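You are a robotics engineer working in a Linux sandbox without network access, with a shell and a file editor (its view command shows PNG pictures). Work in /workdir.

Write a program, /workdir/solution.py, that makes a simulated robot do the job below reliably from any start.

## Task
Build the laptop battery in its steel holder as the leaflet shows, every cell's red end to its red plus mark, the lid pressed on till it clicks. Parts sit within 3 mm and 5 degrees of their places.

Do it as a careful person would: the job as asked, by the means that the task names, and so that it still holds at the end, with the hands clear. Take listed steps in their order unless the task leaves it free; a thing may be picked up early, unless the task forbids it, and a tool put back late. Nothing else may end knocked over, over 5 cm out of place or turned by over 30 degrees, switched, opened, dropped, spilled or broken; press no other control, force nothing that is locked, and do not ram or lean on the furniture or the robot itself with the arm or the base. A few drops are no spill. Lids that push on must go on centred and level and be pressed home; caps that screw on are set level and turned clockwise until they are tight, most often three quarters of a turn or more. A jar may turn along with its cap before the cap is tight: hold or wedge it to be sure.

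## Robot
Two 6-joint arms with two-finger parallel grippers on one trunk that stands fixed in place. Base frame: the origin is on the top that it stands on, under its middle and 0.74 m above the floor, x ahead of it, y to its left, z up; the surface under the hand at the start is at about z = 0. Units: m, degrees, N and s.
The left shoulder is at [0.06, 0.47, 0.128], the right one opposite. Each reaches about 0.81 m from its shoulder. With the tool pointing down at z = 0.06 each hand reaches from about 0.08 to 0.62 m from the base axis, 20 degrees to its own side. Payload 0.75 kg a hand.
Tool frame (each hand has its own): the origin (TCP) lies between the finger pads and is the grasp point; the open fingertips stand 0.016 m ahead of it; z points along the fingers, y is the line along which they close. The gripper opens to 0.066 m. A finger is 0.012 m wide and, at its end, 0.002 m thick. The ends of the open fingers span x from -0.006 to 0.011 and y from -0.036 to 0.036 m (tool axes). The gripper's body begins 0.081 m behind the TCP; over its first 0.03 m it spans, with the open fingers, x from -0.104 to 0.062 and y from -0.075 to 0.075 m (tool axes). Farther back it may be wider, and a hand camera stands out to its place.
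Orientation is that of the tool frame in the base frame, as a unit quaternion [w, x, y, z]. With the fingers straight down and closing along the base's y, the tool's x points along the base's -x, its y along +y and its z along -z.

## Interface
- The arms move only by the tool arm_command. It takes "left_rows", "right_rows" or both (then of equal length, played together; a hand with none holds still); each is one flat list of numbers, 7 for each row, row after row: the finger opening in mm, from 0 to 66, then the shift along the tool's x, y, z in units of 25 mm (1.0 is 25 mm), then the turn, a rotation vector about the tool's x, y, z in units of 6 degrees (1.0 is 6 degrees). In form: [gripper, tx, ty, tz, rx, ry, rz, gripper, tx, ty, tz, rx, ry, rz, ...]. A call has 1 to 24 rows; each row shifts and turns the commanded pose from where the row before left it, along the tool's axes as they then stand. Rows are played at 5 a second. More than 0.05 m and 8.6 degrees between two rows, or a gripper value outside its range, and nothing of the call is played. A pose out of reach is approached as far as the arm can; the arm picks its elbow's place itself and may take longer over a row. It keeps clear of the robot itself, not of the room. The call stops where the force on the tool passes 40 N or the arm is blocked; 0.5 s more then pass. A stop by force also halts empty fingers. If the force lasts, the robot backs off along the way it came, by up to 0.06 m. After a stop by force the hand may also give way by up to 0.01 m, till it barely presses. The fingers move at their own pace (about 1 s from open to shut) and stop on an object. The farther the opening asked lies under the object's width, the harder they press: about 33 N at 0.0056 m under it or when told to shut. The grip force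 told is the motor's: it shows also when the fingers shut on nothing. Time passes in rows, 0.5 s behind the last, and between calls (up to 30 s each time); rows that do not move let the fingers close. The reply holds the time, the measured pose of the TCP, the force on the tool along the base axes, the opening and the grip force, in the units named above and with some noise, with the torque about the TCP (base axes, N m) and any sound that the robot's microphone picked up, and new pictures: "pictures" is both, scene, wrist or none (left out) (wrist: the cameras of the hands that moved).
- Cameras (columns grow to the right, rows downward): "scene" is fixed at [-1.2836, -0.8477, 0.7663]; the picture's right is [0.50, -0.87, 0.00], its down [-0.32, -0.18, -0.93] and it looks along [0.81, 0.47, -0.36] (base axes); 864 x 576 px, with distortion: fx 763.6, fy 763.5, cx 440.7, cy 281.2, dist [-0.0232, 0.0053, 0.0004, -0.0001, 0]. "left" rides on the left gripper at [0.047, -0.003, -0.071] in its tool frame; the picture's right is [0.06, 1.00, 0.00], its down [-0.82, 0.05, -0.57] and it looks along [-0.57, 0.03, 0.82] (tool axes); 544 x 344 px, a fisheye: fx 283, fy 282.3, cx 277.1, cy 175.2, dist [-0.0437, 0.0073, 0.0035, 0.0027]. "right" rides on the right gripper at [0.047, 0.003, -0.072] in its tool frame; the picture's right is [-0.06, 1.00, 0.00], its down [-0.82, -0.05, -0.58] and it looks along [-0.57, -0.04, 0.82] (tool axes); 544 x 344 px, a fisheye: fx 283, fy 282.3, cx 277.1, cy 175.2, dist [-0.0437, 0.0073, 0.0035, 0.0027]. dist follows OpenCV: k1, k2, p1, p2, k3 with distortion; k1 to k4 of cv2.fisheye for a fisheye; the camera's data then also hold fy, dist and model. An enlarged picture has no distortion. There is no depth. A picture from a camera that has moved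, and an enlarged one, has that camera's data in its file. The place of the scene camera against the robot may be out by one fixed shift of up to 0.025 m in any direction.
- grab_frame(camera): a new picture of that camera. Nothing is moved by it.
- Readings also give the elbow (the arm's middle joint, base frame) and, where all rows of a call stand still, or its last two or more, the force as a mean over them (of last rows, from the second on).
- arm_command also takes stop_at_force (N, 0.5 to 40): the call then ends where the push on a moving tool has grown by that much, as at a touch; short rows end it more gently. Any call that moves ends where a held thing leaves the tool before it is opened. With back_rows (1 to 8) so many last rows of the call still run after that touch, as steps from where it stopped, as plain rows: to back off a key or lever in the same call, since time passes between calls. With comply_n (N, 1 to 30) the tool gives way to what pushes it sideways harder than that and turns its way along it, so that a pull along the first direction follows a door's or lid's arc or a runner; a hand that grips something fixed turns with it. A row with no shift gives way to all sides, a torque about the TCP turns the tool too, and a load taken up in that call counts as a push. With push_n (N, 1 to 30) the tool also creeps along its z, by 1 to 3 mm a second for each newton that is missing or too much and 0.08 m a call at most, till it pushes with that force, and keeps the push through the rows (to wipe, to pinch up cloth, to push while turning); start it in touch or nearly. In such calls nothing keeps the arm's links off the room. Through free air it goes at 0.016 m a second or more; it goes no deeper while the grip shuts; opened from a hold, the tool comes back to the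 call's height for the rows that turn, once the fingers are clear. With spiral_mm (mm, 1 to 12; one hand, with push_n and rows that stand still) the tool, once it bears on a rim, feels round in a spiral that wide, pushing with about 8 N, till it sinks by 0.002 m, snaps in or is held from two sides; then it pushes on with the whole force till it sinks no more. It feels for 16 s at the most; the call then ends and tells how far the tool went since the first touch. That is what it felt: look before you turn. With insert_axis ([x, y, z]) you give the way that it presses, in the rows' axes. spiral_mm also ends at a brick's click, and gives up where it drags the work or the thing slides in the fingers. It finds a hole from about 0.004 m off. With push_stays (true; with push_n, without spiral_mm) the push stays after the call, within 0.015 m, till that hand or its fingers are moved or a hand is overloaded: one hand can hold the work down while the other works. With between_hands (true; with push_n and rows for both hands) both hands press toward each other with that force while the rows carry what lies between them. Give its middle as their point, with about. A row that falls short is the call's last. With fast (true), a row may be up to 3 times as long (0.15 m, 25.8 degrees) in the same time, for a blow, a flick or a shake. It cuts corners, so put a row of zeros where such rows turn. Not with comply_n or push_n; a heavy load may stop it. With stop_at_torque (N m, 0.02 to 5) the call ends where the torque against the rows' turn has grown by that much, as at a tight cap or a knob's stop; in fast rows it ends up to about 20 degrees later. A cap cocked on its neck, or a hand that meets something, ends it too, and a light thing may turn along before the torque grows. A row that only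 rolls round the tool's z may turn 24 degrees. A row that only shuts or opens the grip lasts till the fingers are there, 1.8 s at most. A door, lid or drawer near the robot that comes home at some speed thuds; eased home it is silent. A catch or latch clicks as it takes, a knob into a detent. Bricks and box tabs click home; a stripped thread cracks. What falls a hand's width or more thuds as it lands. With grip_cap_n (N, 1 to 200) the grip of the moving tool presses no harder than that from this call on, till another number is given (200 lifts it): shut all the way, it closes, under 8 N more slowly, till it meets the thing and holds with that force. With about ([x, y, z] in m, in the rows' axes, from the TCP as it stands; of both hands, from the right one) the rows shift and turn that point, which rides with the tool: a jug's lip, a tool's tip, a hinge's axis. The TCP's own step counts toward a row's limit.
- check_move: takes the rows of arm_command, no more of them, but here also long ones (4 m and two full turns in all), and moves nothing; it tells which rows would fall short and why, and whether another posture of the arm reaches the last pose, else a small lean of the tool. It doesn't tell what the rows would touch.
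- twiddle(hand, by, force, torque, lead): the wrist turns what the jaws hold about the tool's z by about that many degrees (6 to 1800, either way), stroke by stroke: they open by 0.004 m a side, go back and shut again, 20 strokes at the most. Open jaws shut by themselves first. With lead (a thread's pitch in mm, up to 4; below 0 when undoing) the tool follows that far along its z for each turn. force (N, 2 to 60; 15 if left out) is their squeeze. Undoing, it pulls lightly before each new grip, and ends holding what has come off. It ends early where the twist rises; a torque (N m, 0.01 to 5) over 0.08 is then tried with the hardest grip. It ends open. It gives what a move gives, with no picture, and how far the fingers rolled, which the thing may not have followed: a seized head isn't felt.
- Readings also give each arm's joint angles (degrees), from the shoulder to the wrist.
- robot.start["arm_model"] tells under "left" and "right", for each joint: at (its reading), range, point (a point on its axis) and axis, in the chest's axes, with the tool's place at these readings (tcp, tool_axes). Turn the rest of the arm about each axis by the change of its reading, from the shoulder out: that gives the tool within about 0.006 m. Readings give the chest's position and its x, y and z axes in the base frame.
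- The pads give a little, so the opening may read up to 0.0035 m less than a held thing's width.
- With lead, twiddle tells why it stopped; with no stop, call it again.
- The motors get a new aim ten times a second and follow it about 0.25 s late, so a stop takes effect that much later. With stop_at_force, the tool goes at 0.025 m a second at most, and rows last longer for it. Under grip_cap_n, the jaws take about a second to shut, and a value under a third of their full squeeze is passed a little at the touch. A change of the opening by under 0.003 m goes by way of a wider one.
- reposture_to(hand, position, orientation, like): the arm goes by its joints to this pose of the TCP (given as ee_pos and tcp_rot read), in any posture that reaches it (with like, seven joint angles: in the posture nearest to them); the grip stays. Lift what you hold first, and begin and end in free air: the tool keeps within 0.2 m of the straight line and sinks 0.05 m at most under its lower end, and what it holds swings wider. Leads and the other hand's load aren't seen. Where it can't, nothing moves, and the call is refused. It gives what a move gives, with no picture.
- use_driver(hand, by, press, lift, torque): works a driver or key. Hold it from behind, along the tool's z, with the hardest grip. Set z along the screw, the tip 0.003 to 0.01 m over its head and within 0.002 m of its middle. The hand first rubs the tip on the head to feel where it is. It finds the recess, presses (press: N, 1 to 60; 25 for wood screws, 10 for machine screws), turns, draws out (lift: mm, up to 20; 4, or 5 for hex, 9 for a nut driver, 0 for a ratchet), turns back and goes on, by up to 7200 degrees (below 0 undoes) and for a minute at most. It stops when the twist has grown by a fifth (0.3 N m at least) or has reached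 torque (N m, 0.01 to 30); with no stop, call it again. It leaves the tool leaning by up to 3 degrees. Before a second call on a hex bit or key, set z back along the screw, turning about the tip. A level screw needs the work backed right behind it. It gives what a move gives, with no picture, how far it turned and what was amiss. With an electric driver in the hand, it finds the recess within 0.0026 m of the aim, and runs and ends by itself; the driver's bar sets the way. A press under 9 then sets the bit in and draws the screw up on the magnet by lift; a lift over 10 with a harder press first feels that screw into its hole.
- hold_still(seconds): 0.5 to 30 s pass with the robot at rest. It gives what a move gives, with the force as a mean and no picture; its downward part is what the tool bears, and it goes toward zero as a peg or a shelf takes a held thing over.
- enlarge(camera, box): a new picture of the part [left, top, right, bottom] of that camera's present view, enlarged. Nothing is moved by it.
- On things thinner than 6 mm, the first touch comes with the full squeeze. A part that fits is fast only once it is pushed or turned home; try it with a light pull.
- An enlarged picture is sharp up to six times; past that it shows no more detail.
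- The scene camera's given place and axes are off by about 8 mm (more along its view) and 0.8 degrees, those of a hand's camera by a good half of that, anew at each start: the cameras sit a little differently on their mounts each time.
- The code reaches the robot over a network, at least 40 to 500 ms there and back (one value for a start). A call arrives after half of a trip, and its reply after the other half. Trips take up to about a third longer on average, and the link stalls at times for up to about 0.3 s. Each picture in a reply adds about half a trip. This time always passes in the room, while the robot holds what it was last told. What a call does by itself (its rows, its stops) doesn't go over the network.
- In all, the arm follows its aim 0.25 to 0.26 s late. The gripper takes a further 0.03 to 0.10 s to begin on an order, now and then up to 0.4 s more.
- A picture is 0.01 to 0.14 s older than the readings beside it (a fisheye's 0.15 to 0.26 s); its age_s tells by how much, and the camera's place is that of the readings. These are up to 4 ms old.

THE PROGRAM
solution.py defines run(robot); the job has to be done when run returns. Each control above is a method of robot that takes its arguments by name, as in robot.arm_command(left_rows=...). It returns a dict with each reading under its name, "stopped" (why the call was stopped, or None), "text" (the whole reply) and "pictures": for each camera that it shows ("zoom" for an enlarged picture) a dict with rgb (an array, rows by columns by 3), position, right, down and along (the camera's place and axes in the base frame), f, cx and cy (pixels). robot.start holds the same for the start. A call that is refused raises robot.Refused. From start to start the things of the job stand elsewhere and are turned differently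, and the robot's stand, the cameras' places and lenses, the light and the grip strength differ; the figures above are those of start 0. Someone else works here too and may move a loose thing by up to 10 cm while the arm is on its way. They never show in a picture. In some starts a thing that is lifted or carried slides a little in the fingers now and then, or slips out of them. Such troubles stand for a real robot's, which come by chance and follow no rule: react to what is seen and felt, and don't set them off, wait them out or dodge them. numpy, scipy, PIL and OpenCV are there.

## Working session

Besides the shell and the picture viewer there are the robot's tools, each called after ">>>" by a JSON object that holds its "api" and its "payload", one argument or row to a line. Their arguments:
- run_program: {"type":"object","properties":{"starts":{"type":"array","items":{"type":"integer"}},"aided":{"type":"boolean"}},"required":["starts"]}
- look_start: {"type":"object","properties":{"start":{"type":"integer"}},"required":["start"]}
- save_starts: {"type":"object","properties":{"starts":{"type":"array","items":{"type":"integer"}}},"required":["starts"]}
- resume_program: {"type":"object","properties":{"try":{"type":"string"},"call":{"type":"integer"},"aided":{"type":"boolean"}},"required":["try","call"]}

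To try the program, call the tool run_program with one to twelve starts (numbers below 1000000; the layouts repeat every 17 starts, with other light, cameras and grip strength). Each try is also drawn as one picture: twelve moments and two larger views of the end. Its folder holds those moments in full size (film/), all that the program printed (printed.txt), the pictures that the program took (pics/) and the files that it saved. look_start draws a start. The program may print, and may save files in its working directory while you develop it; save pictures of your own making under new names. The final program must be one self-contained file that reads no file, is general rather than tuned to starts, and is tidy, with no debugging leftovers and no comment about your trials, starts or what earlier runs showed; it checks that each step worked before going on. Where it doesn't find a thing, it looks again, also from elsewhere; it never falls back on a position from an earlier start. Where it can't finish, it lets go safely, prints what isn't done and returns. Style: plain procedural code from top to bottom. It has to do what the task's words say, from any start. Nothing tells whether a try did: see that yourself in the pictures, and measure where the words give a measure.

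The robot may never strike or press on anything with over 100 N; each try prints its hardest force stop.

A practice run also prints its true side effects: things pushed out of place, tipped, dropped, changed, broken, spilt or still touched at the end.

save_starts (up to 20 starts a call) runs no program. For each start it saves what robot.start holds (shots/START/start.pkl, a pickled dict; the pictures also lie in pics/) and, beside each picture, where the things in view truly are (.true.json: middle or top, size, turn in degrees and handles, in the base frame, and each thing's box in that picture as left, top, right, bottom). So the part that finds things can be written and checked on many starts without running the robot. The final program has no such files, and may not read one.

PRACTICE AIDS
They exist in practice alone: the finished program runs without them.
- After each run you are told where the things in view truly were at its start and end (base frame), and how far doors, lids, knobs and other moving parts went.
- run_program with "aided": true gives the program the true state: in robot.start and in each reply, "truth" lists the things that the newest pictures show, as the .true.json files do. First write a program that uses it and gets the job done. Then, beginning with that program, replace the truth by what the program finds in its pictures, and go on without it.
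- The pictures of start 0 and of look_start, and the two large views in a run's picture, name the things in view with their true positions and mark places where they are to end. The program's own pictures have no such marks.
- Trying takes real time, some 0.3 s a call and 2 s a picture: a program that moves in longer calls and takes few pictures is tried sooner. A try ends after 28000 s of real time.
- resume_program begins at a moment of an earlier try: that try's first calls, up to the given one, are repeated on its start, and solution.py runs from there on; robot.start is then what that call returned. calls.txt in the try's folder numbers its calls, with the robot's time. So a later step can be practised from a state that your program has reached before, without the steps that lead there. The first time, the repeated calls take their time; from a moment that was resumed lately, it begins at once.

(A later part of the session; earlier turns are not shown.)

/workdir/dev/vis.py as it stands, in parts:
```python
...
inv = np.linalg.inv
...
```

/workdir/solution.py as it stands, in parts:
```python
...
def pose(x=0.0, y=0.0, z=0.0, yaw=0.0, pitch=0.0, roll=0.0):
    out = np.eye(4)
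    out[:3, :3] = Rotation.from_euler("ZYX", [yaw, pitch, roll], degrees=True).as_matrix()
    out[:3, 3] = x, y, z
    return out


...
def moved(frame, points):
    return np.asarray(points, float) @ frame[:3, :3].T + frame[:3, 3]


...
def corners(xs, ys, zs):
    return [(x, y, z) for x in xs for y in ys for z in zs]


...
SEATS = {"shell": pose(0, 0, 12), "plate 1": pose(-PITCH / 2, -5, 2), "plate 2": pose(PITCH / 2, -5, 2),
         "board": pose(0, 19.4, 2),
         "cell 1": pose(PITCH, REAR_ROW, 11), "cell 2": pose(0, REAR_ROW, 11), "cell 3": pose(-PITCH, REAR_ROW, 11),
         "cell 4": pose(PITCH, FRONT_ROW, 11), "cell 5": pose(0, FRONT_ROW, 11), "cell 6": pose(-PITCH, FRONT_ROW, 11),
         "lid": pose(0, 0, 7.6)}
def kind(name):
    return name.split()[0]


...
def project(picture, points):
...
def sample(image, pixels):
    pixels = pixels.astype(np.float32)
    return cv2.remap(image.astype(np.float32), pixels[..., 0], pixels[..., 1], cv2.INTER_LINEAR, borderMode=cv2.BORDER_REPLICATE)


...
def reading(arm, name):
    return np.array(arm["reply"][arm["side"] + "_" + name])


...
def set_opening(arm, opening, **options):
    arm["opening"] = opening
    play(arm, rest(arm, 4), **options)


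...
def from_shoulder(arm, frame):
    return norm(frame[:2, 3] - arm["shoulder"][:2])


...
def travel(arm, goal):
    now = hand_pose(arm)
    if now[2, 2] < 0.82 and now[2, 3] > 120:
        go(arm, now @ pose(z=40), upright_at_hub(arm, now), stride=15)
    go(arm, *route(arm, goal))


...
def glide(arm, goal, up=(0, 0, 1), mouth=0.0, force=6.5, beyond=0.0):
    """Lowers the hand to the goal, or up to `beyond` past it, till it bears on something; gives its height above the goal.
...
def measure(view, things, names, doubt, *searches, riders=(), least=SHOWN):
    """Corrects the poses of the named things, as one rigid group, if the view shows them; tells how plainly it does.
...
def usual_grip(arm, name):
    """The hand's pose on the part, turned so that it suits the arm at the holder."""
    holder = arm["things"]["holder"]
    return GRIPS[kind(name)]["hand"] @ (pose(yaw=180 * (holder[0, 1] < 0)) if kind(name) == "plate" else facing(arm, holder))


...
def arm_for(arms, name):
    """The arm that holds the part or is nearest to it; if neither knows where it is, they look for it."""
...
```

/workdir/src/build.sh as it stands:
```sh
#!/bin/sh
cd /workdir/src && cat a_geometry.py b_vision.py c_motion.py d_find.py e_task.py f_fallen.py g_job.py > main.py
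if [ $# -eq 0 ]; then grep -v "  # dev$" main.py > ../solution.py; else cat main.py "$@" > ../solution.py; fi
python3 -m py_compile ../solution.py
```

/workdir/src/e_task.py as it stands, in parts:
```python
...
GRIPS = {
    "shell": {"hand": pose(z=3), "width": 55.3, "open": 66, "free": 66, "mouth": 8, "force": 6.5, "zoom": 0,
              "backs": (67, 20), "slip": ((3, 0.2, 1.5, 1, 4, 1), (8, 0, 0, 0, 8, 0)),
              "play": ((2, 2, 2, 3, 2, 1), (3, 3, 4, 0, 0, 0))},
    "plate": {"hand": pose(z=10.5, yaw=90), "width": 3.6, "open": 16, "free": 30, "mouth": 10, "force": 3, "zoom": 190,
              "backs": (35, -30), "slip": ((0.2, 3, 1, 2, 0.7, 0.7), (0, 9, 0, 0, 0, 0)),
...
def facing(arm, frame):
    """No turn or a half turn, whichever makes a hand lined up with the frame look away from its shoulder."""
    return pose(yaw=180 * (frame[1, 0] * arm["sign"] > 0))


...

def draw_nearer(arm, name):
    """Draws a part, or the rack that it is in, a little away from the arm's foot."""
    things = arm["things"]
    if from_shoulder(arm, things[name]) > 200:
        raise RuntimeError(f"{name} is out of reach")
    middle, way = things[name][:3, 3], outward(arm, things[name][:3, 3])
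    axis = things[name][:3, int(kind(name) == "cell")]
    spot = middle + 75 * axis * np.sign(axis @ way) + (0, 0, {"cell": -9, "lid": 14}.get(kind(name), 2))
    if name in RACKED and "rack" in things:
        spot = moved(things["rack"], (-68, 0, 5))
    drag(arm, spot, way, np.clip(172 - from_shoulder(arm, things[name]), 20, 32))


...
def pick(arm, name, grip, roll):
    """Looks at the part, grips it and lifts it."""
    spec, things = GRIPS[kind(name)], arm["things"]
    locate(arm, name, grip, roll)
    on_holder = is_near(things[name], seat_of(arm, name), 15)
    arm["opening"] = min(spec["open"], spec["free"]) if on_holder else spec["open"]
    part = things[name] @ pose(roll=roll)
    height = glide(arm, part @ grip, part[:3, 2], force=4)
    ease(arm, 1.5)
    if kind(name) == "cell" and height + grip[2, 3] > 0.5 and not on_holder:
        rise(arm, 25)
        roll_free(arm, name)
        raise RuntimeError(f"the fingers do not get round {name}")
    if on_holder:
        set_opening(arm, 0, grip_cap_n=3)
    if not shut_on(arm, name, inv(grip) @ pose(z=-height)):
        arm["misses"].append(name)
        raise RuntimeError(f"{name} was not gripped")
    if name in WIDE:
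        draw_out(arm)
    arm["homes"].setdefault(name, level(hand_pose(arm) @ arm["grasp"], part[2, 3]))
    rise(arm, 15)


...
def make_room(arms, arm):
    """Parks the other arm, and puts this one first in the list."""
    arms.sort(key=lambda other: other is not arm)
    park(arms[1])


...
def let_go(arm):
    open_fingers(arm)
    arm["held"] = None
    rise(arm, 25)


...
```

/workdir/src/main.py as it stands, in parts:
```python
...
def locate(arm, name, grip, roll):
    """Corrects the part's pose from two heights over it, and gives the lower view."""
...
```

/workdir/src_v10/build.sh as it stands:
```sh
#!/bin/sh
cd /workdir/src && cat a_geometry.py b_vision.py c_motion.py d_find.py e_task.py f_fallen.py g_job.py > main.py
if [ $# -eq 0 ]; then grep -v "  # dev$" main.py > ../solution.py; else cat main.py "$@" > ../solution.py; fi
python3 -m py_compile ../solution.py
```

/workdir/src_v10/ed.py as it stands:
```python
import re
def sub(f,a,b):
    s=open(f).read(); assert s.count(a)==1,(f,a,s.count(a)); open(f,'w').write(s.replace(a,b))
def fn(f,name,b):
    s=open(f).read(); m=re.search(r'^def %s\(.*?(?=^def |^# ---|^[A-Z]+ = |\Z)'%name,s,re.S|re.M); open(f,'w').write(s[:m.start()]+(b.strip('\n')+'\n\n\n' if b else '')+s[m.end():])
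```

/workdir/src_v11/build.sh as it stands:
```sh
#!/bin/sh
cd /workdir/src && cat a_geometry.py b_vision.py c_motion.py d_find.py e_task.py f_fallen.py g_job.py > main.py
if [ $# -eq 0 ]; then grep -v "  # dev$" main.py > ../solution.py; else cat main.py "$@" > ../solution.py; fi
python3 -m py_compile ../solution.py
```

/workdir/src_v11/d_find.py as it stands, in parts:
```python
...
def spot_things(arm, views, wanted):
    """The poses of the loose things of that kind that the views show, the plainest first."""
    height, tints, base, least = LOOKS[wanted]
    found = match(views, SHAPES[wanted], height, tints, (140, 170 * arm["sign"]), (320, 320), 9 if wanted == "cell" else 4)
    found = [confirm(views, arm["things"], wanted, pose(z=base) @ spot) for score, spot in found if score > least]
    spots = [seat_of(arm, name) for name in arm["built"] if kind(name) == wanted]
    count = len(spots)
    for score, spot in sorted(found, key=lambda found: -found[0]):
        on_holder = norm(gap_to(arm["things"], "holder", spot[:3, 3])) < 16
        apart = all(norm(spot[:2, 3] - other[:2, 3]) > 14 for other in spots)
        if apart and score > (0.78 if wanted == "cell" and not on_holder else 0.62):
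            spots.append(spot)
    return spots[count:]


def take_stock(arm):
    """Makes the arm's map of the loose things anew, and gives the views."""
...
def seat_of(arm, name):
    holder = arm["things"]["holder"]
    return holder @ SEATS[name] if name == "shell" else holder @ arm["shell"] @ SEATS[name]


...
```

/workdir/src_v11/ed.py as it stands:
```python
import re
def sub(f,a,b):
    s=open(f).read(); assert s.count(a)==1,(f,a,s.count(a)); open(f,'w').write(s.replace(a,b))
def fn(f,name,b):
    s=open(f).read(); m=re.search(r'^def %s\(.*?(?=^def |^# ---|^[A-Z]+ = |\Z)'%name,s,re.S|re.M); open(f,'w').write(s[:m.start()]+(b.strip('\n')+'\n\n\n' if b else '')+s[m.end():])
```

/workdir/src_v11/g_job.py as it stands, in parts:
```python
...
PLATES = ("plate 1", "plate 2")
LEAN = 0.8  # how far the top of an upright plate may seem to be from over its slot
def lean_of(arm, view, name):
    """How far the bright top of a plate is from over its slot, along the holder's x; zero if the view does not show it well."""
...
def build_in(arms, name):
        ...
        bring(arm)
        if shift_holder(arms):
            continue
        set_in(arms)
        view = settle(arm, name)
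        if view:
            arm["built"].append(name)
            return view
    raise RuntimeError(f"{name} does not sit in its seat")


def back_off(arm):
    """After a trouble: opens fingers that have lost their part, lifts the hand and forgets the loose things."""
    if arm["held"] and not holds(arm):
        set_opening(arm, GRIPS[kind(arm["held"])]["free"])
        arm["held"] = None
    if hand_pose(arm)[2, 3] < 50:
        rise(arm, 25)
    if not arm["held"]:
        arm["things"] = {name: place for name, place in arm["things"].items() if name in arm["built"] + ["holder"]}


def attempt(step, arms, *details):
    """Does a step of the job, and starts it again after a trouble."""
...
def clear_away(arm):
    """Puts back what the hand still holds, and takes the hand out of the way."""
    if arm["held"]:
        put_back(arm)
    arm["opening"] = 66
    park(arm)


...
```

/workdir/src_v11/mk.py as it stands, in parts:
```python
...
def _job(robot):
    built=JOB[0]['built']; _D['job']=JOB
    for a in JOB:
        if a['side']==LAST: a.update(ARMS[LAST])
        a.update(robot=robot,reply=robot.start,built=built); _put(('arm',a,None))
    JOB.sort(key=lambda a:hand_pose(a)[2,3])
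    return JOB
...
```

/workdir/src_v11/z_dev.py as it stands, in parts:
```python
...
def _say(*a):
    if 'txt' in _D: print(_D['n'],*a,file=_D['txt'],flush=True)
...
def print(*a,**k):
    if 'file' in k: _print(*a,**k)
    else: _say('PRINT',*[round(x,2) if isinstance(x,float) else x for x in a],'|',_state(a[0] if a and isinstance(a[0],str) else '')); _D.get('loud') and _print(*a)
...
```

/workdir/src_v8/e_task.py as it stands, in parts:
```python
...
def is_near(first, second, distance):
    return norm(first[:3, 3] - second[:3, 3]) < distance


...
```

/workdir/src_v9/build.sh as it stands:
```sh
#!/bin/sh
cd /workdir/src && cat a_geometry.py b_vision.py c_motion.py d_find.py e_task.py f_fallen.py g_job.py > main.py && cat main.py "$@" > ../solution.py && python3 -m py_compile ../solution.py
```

```bash
cd /workdir/src; python3 - <<'E'
from ed import *
fn('f_fallen.py','is_racked','''
def is_racked(arms, name):
    """Whether a close look shows that the part has stayed in its rack; a plate's top is bluer than the rack beside it."""
    try:
        arm = arm_for(arms, name)
        view = locate(arm, name, usual_grip(arm, name), 0)
    except RuntimeError:
        return False
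    if name == "board":
        return measure(view, dict(arm["things"]), [name], (1, 1, 0.5, 1, 1, 1)) > 0.55
    picture, frame = view["pictures"][-1], inv(view["camera"]) @ arm["things"][name]
    points = corners((0,), range(-10, 11), (16.5,)) + corners((-11, 11), range(-10, 11), (0,))
    red, _, blue = np.median(sample(picture["rgb"], project(picture, moved(frame, points)).reshape(3, -1, 2)), 1).T + 1
    return blue[0] / red[0] > 1.11 * min(blue[1:] / red[1:])
''')
E
./build.sh; cp ../solution.py clean_B.py; ls ../runs/052_start122/pics | grep png | sed -n 25,70p | tr '\n' ' '; grep -h "measure shell 1" ../runs/054_start139/dev.txt | head -12
```

```text
063_right.png 066_right.png 068_right.png 071_right.png 073_right.png 076_right.png 082_left.png 085_left.png 089_left.png 092_left.png 094_left.png 096_left.png 099_left.png 104_right.png 106_right.png 109_right.png 111_right.png 113_right.png 117_right.png 119_right.png 122_right.png 145_right.png 147_right.png 179_right.png 182_right.png 185_right.png 186_zoom.png 209_right.png 212_right.png 213_zoom.png 242_right.png 243_zoom.png 246_right.png 248_right.png 249_zoom.png 273_right.png 275_right.png 276_zoom.png 303_right.png 305_zoom.png 307_right.png 309_right.png 310_zoom.png 332_right.png 334_right.png 335_zoom.png 28 measure shell 1 0.87 [ 0.4  2.1 -0.2 -0.   0.  -0.7] 0.2s
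53 measure shell 1 0.95 [ 0.4 -1.  -1.5  0.  -0.1 -0. ] 0.2s
53 measure shell 1 0.39 [ 1.7 -1.3 -0.2  0.  -0.  -0.3] 0.2s
53 measure shell 1 0.43 [ 3.5 -1.7 -0.9  1.1 -3.   0.5] 0.2s
53 measure shell 1 0.47 [  5.3  -2.5  -1.3   1.4 -12.4   2.5] 0.2s
53 measure shell 1 0.21 [ 0. -0.  0.  0.  0.  0.] 0.2s
53 measure shell 1 0.22 [0. 0. 0. 0. 0. 0.] 0.2s
53 measure shell 1 0.21 [0. 0. 0. 0. 0. 0.] 0.2s
57 measure shell 1 0.99 [-0.2  0.3  1.1  0.  -0.2 -0.6] 0.7s
57 measure shell 1 0.99 [ 0.  0. -0.  0. -0. -0.] 0.2s
59 measure shell 1 0.98 [-0.2  0.3  0.3  0.  -0.2 -0. ] 0.2s
78 measure shell 1 0.99 [-2.1 -0.1  0.1  0.3  0.2  0. ] 0.3s
```

```bash
cd /workdir/src; python3 - <<'E'
import cv2,numpy as np
n="063_right 068_right 071_right 073_right 076_right 082_left 085_left 089_left 092_left 094_left 096_left 099_left 104_right 109_right 119_right 122_right".split()
ims=[]
for k in n:
    im=cv2.imread(f'/workdir/runs/052_start122/pics/{k}.png'); im=cv2.resize(im,(340,215)); cv2.putText(im,k,(5,18),0,0.6,(0,255,255),2); ims.append(im)
cv2.imwrite('/workdir/pics/m1.png',np.vstack([np.hstack(ims[i:i+4]) for i in range(0,16,4)]))
E
ls ../runs/052_start122/pics | grep png | sed -n 1,25p | tr '\n' ' '
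```

```text
000_left.png 000_right.png 000_scene.png 007_left.png 009_left.png 010_zoom.png 012_left.png 014_left.png 017_left.png 020_left.png 025_left.png 028_left.png 030_left.png 033_left.png 035_left.png 041_right.png 043_right.png 045_zoom.png 046_right.png 048_right.png 051_right.png 054_right.png 058_right.png 060_right.png 063_right.png 
```

View /workdir/pics/m1.png

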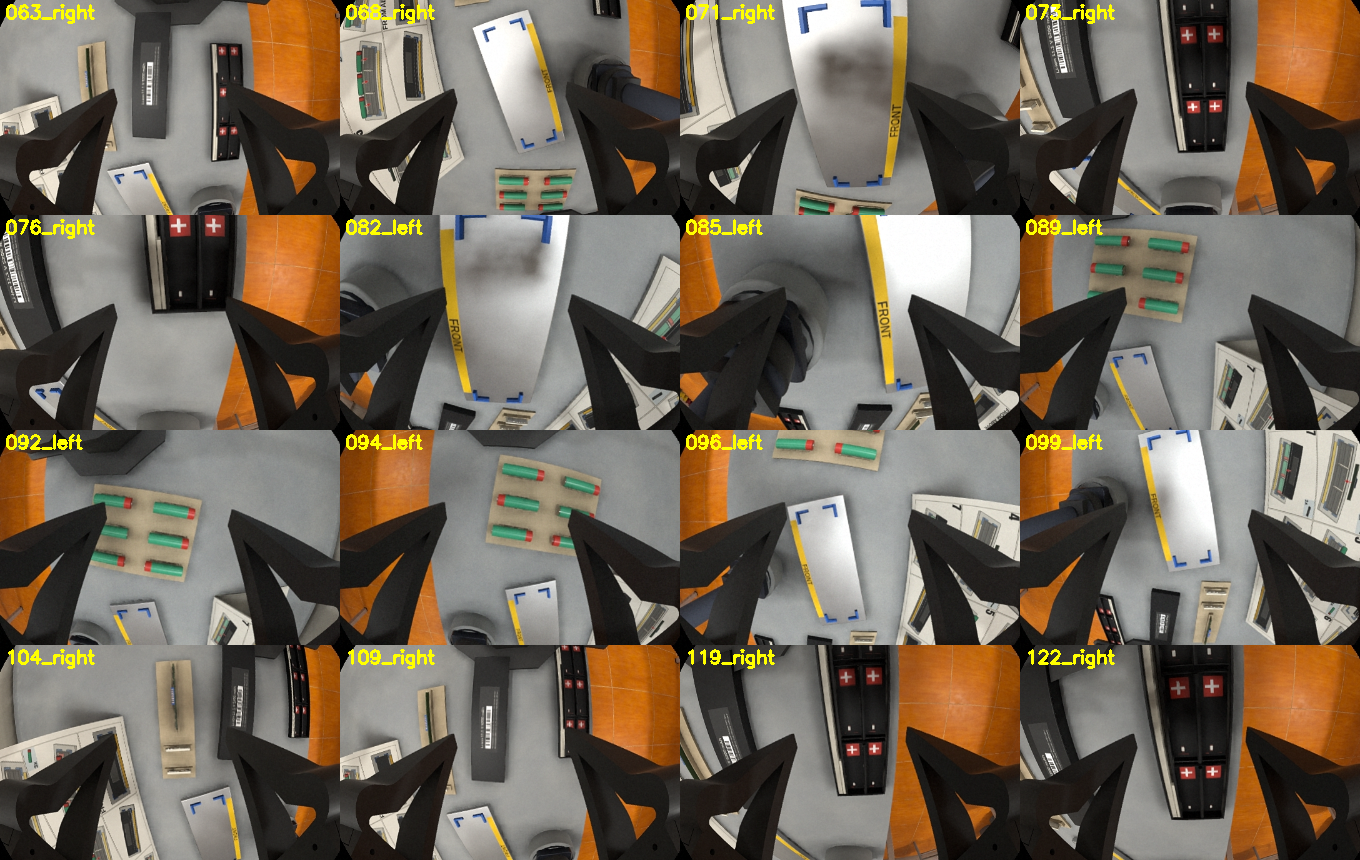

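```bash
cd /workdir/src; python3 - <<'E'
from ed import *
sub('d_find.py','''that the views show, the plainest first."""''','''that the views show on the holder or on the arm's side, the plainest first."""''')
sub('d_find.py','''        if apart and score > (0.78''','''        at_hand = on_holder or spot[1, 3] * arm["sign"] > -60
        if apart and at_hand and score > (0.78''')
sub('e_task.py','''    if from_shoulder(arm, things[name]) > 200:
        raise RuntimeError(f"{name} is out of reach")
''','')
sub('g_job.py','''                draw_nearer(arm, name)
                take_stock(arm)
''','''                if from_shoulder(arm, arm["things"][name]) < 200:
                    draw_nearer(arm, name)
                else:  # the other arm may reach it
                    del arm["things"][name]
                    make_room(arms, arms[1])
                take_stock(arms[0])
''')
sub('g_job.py','{name} does not sit in its seat','{name} could not be brought into its seat')
E
cat > e22.py <<'E'
def _run(robot):
    global bring, choose_grip
    arms=_job(robot); built=arms[0]['built']; old=bring; oldc=choose_grip; todo={'cell 1','cell 3'}; ban=[]
    for a in arms: a['held']=None
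    def choose_grip(arm,name):
        if (arm['side'],name) in ban: _say('PRINT banned'); return None
        return oldc(arm,name)
    def bring(arm):
        name=arm['held']
        if name in todo:
            todo.remove(name)
            if name=='cell 1': g=pose(250,-75*arm['sign'],10,-90*arm['sign'])@facing(arm,arm['things']['holder'])@inv(arm['grasp'])
            else: g=seat_of(arm,name)@pose(0,-20,12)@inv(arm['grasp']); ban.append((arm['side'],name))
            travel(arm,pose(z=30)@g); glide(arm,g,force=3); let_go(arm); raise RuntimeError('induced')
        old(arm)
    for name in SEATS:
        if name in built: continue
        if name == "lid": attempt(set_upright, arms)
        view = attempt(build_in, arms, name)
        for plate in [plate for plate in PLATES if plate in built and name != "lid" and abs(lean_of(arms[0], view, plate)) > LEAN]:
            attempt(straighten, arms, plate)
    attempt(press_lid, arms); print('lid has clicked')
    for a in arms: clear_away(a)
E
./build.sh; cp ../solution.py clean_B.py; grep -n "seated\|empty" ../runs/054_start132/dev.txt | cut -c1-60; python3 mk.py 54:132 446 e22.py
```

```text
106:106 PRINT shell seated [-0.1  0.4 -0.3  0.7 -0.1 -0.2] 0
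164:225 PRINT plate 1 seated [-0.1 -0.2  0.9 -0.1 -1.1 -0.2]
185:282 PRINT plate 2 seated [-0.2 -0.4  0.9 -0.3 -3.5  0.1]
262:427 PRINT board seated [ 0.2  0.4  0.5 -0.1 -0.1 -0. ] 0
268:434 PRINT empty plate 1 0.3003784576994357
273:441 PRINT empty plate 2 0.3154291088294352
277:446 PRINT empty board 0.04630772891300251
```

>>> {"api": "resume_program", "payload": {
  "try": "054_start132",
  "call": 446,
  "aided": true
}}

```text
start 132: the program ran to its end; ended at 1221 s after 420 calls; force stops 0; side effects: bp shell is still touched; picture: runs/055_start132/film.png
truly, at the start (base frame, m): steel battery holder middle [0.149, 0.019, 0.009], turned -102.0 degrees; lower battery shell middle [-0.009, -0.232, 0.006], turned -80.0 degrees; contact plate middle [0.192, -0.215, 0.014], turned -86.0 degrees; contact plate middle [0.195, -0.255, 0.014], turned -86.0 degrees; protection board middle [0.204, -0.343, 0.013], turned -86.0 degrees; lithium cell middle [0.063, 0.334, 0.014], turned -6.0 degrees; lithium cell middle [0.058, 0.284, 0.014], turned 174.0 degrees; lithium cell middle [0.053, 0.234, 0.014], turned -6.0 degrees; lithium cell middle [0.163, 0.323, 0.014], turned -6.0 degrees; lithium cell middle [0.157, 0.273, 0.014], turned -6.0 degrees; lithium cell middle [0.152, 0.224, 0.014], turned 174.0 degrees; battery lid middle [0.091, -0.295, 0.007], turned -89.0 degrees; leaflet middle [0.415, -0.046, 0.133], turned -72.0 degrees; cell rack middle [0.108, 0.279, 0.004], turned -96.0 degrees; slotted parts rack middle [0.199, -0.303, 0.007], turned -86.0 degrees
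truly, at the end (base frame, m): steel battery holder middle [0.149, 0.019, 0.009], turned -102.0 degrees; lower battery shell middle [0.15, 0.032, 0.036], turned -104.0 degrees; contact plate middle [0.154, 0.066, 0.046], turned -104.0 degrees; contact plate middle [0.137, -0.003, 0.034], turned -104.0 degrees; protection board middle [0.172, 0.025, 0.04], turned -104.0 degrees; lithium cell middle [0.063, 0.334, 0.014], turned -6.0 degrees; lithium cell middle [0.151, 0.103, 0.053], turned -104.0 degrees; lithium cell middle [0.14, -0.04, 0.029], turned -104.0 degrees; lithium cell middle [0.163, 0.323, 0.014], turned -6.0 degrees; lithium cell middle [0.156, 0.029, 0.041], turned -104.0 degrees; lithium cell middle [0.262, -0.063, 0.009], turned -89.0 degrees; battery lid middle [0.091, -0.295, 0.007], turned -89.0 degrees; cell rack middle [0.108, 0.279, 0.004], turned -96.0 degrees; leaflet middle [0.415, -0.046, 0.133], turned -72.0 degrees; slotted parts rack middle [0.193, -0.313, 0.007], turned -85.0 degrees
CRASH
```

```bash
cd /workdir/src; cp clean_A.py ../solution.py; d=$(ls -d ../runs/055*); grep "== pick\|banned\|Trouble\|Traceback\|clicked\|END\|pushed holder" $d/dev.txt | cut -c1-230
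```

```text
2 == pick cell 1 left roll -0.0 d=266 t= 633.5
47 PRINT Trouble: induced | 
59 == pick cell 1 left roll 0.0 d=240 t= 714.9
118 == pick cell 2 left roll 0.0 d=221 t= 794.8
210 == pick cell 3 left roll 0.0 d=190 t= 905.5
259 PRINT Trouble: induced | 
270 PRINT banned
283 == pick cell 3 right roll 0.0 d=568 t= 1012.5
302 PRINT Trouble: cell 3 was not gripped | 
316 == pick cell 3 right roll 0.0 d=580 t= 1061.2
333 PRINT Trouble: cell 3 was not gripped | 
347 == pick cell 3 right roll 0.0 d=586 t= 1108.2
361 PRINT Trouble: cell 3 was not gripped | 
375 == pick cell 3 right roll 0.0 d=582 t= 1152.3
393 PRINT Trouble: cell 3 was not gripped | 
407 == pick cell 3 right roll 0.0 d=585 t= 1198.8
418 PRINT Trouble: cell 3 was not gripped | 
420 Traceback (most recent call last):
420 END sh(-13,-2,z36,t10) pl(-11,0,z46,t18) pl(-12,-2,z34,t18) bo(-11,2,z40,t13) ce(-12,-3,z29,t15) ce(-11,-1,z41,t10) ce ce ce ce(-11,0,z53,t12) li
```

```bash
cd /workdir/src; awk '$1>=283' ../runs/055_start132/dev.txt | grep "glide\|opening\|== pick" | cut -c1-120; awk '$1>=283 && $1<=290' ../runs/055_start132/dev.txt | grep measure | tail -2; python3 v.py 55:132 284-290 317-323
```

```text
283 == pick cell 3 right roll 0.0 d=568 t= 1012.5
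300 glide 12 steps h=-3.2 [ 0.3  0.3 -3.2 -0.5 -0.1 -0.1] [ 1.1  4.1 -0.1]
302 opening (0,) 23.0 28.9
303 opening (21.5,) 23.400000000000002 7.1
316 == pick cell 3 right roll 0.0 d=580 t= 1061.2
331 glide 10 steps h=-0.6 [ 0.9  0.6 -0.6 -0.1 -0.   0. ] [ 0.8  4.9 -0.2]
333 opening (0,) 23.0 28.6
334 opening (21.5,) 23.400000000000002 7.4
347 == pick cell 3 right roll 0.0 d=586 t= 1108.2
359 glide 7 steps h=-2.0 [-1.4 -0.5 -2.  -0.5  0.9  0. ] [1.8 5.7 0.5]
361 opening (0,) 23.0 29.1
362 opening (21.5,) 23.400000000000002 7.5
375 == pick cell 3 right roll 0.0 d=582 t= 1152.3
391 glide 11 steps h=-5.9 [-0.5 -0.3 -5.9 -0.6  1.  -0. ] [ 1.   3.1 -1.1]
393 opening (0,) 23.0 29.1
394 opening (21.5,) 23.400000000000002 10.0
407 == pick cell 3 right roll 0.0 d=585 t= 1198.8
416 glide 4 steps h=0.3 [-1.3 -0.1  0.3 -0.3  1.1 -0.1] [ 0.3  4.9 -0.4]
418 opening (0,) 23.0 29.1
419 opening (21.5,) 23.400000000000002 8.8
285 measure cell 3 1 0.94 [-1.4  0.3 -0.2  0.  -0.  -0. ] 0.1s
288 measure cell 3 1 0.93 [ 0.2 -0.2  0.7 -0.  -0.2  0. ] 0.2s
```

View /workdir/pics/m1.png

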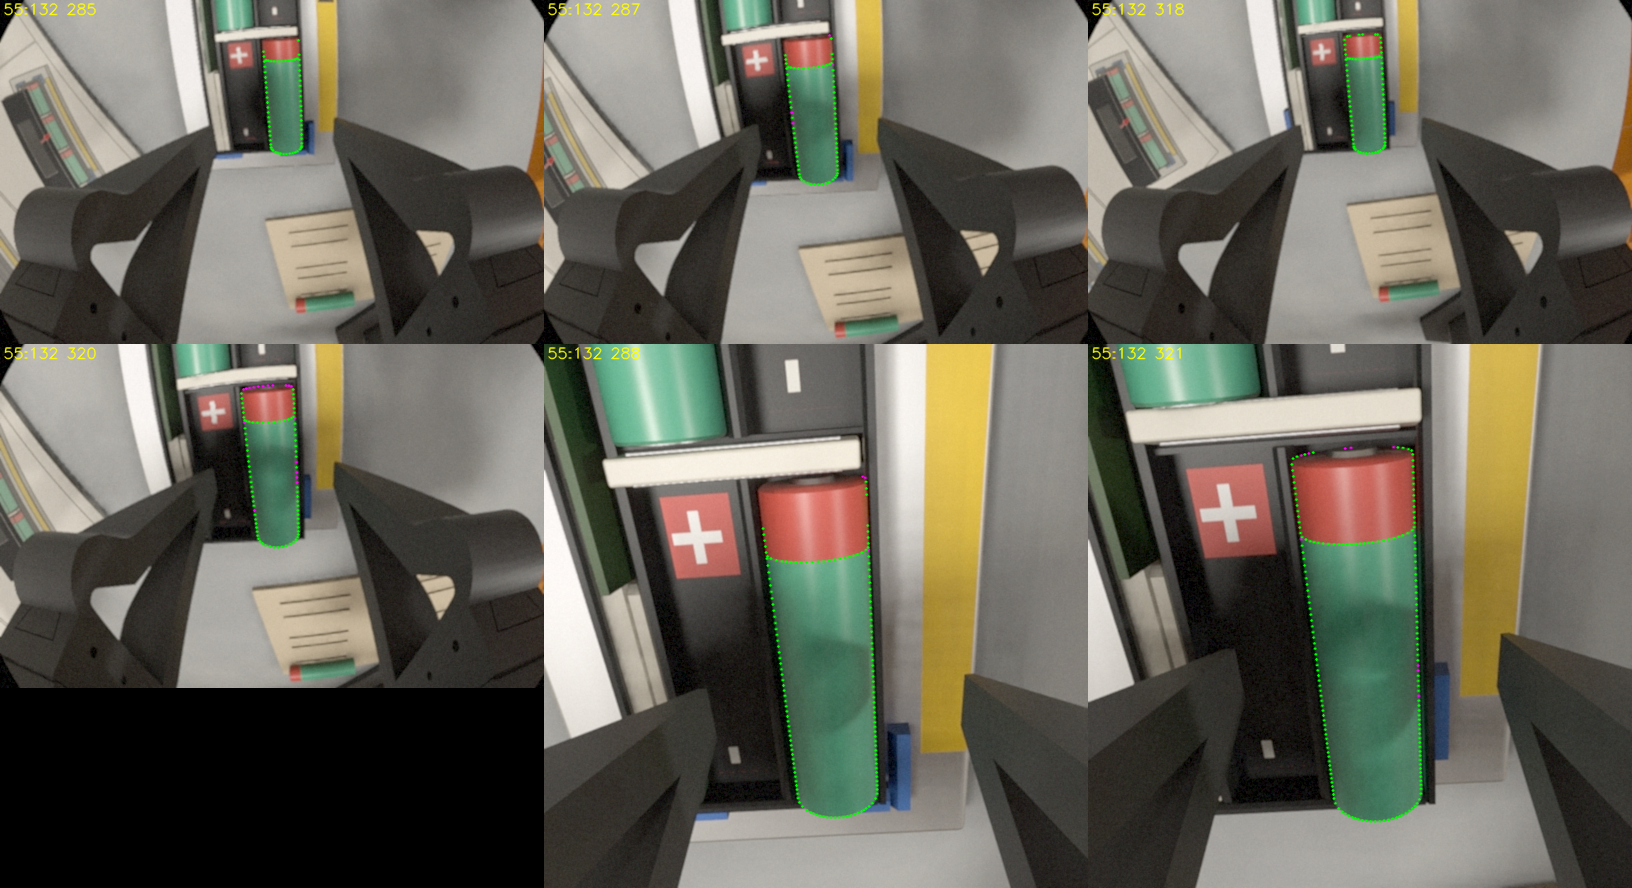

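```bash
cd /workdir/src; python3 - <<'E'
from ed import *
sub('e_task.py','''    on_holder = is_near(things[name], seat_of(arm, name), 15)
    arm["opening"] = min(spec["open"], spec["free"]) if on_holder else spec["open"]
''','''    on_holder = any(is_near(things[name], seat_of(arm, other), 15) for other in SEATS if kind(other) == kind(name))
    # Round a cell in the shell, the fingers must land on the walls and not outside them.
    arm["opening"] = 20 if on_holder and kind(name) == "cell" else spec["open"]
''')
sub('g_job.py','''        set_opening(arm, GRIPS[kind(arm["held"])]["free"])
        arm["held"] = None
''','''        set_opening(arm, np.clip(1000 * reading(arm, "opening") + 5, GRIPS[kind(arm["held"])]["free"], 66))
        arm["held"] = None
''')
E
cat > e22.py <<'E'
def _run(robot):
    global bring
    arms=_job(robot); built=arms[0]['built']; old=bring; todo={'cell 1':'cell 4','cell 2':'cell 3','cell 3':'cell 5','cell 4':'cell 6','cell 5':'cell 6','cell 6':None}
    for a in arms: a['held']=None
    def bring(arm):
        name=arm['held']
        if name in todo:
            to=todo.pop(name)
            if not to: g=pose(250,-75*arm['sign'],10,-90*arm['sign'])@facing(arm,arm['things']['holder'])@inv(arm['grasp'])
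            else: old(arm); g=seat_of(arm,to)@pose(0,0,7)@inv(arm['grasp'])
            travel(arm,pose(z=30)@g); glide(arm,g,force=3); let_go(arm); raise RuntimeError('induced')
        old(arm)
    for name in SEATS:
        if name in built: continue
        if name == "lid": attempt(set_upright, arms)
        view = attempt(build_in, arms, name)
        for plate in [plate for plate in PLATES if plate in built and name != "lid" and abs(lean_of(arms[0], view, plate)) > LEAN]:
            attempt(straighten, arms, plate)
    attempt(press_lid, arms); print('lid has clicked')
    for a in arms: clear_away(a)
E
./build.sh; cp ../solution.py clean_B.py; python3 mk.py 54:132 446 e22.py
```

```text
(no output)
```

>>> {"api": "resume_program", "payload": {
  "try": "054_start132",
  "call": 446,
  "aided": true
}}

```text
start 132: the program ran to its end; ended at 1996 s after 1048 calls; force stops 0; side effects: none; picture: runs/056_start132/film.png
truly, at the start (base frame, m): steel battery holder middle [0.149, 0.019, 0.009], turned -102.0 degrees; lower battery shell middle [-0.009, -0.232, 0.006], turned -80.0 degrees; contact plate middle [0.192, -0.215, 0.014], turned -86.0 degrees; contact plate middle [0.195, -0.255, 0.014], turned -86.0 degrees; protection board middle [0.204, -0.343, 0.013], turned -86.0 degrees; lithium cell middle [0.063, 0.334, 0.014], turned -6.0 degrees; lithium cell middle [0.058, 0.284, 0.014], turned 174.0 degrees; lithium cell middle [0.053, 0.234, 0.014], turned -6.0 degrees; lithium cell middle [0.163, 0.323, 0.014], turned -6.0 degrees; lithium cell middle [0.157, 0.273, 0.014], turned -6.0 degrees; lithium cell middle [0.152, 0.224, 0.014], turned 174.0 degrees; battery lid middle [0.091, -0.295, 0.007], turned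 -89.0 degrees; leaflet middle [0.415, -0.046, 0.133], turned -72.0 degrees; cell rack middle [0.108, 0.279, 0.004], turned -96.0 degrees; slotted parts rack middle [0.199, -0.303, 0.007], turned -86.0 degrees
truly, at the end (base frame, m): steel battery holder middle [0.149, 0.019, 0.009], turned -102.0 degrees; lower battery shell middle [0.149, 0.02, 0.018], turned -102.0 degrees; contact plate middle [0.152, 0.056, 0.022], turned -102.0 degrees; contact plate middle [0.137, -0.015, 0.022], turned -102.0 degrees; protection board middle [0.17, 0.014, 0.022], turned -102.0 degrees; lithium cell middle [0.149, 0.093, 0.023], turned -102.0 degrees; lithium cell middle [0.118, -0.047, 0.023], turned -102.0 degrees; lithium cell middle [0.155, 0.018, 0.023], turned -102.0 degrees; lithium cell middle [0.133, 0.024, 0.023], turned -102.0 degrees; lithium cell middle [0.17, 0.089, 0.023], turned -102.0 degrees; lithium cell middle [0.139, -0.051, 0.023], turned -102.0 degrees; battery lid middle [0.149, 0.02, 0.028], turned -102.0 degrees; slotted parts rack middle [0.193, -0.313, 0.007], turned -85.0 degrees; cell rack middle [0.105, 0.26, 0.004], turned -92.0 degrees; leaflet middle [0.415, -0.046, 0.133], turned -72.0 degrees
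```

```bash
cd /workdir/src; cp clean_A.py ../solution.py; d=$(ls -d ../runs/056*); grep "== pick\|banned\|Trouble\|Traceback\|clicked\|END\|pushed holder\|opening (0" $d/dev.txt | cut -c1-230
```

```text
2 == pick cell 1 left roll -0.0 d=266 t= 633.5
24 opening (0,) 17.2 29.0
54 PRINT Trouble: induced | 
66 == pick cell 1 left roll 0.0 d=524 t= 722.2
86 opening (0,) 17.5 3.2
87 opening (0,) 16.8 29.2
129 == pick cell 2 left roll 0.0 d=240 t= 794.1
152 opening (0,) 17.2 29.5
179 PRINT Trouble: induced | 
191 == pick cell 2 left roll 0.0 d=402 t= 879.8
215 opening (0,) 17.9 5.2
216 opening (0,) 17.2 28.1
254 == pick cell 3 left roll 0.0 d=221 t= 952.1
278 opening (0,) 17.2 29.4
305 PRINT Trouble: induced | 
318 == pick cell 3 left roll 0.0 d=456 t= 1041.9
342 opening (0,) 17.9 3.2
343 opening (0,) 16.8 29.0
344 PRINT Trouble: stopped in row 7 (left hand): the held thing left the tool; the commanded pose is now the measured one | 
358 == pick cell 3 left roll 0.0 d=456 t= 1105.0
382 opening (0,) 17.5 4.1
383 opening (0,) 16.8 29.4
421 == pick cell 4 left roll 0.0 d=190 t= 1180.1
444 opening (0,) 17.2 29.3
472 PRINT Trouble: induced | 
484 == pick cell 4 left roll 0.0 d=391 t= 1265.9
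507 opening (0,) 17.9 2.9
508 opening (0,) 16.8 28.7
588 == pick cell 5 left roll -0.0 d=180 t= 1393.6
612 opening (0,) 17.2 28.4
640 PRINT Trouble: induced | 
652 == pick cell 5 left roll 0.0 d=391 t= 1480.5
675 opening (0,) 17.5 3.3
676 opening (0,) 16.8 28.3
768 == pick cell 6 left roll 7.0 d=163 t= 1614.4
792 opening (0,) 17.2 29.1
808 PRINT Trouble: induced | 
832 == pick cell 6 right roll 0.0 d=453 t= 1716.7
854 opening (0,) 16.8 28.9
968 == pick lid right roll 0.0 d=178 t= 1882.9
989 opening (0,) 57.7 28.9
1047 PRINT lid has clicked | 
1048 END sh(-1,-0,z18,t0) pl(-1,0,z22,t0) pl(-0,0,z22,t0) bo(1,2,z22,t1) ce(-1,-1,z23,t12) ce(-0,0,z23,t2) ce(-1,-0,z23,t22) ce(-1,-1,z23,t11) ce(-2,-1,z23,t11) ce(-0,1,z23,t11) li(-1,-0,z28,t0)
```

```bash
cd /workdir/src; ./build.sh; cmp ../solution.py clean_B.py; diff clean_A.py clean_B.py | grep -c '^[<>]'; awk 'length>140' ../solution.py | cut -c1-80; python3 -m pyflakes ../solution.py 2>&1 | head -3
```

```text
70
python3.13: No module named pyflakes
```

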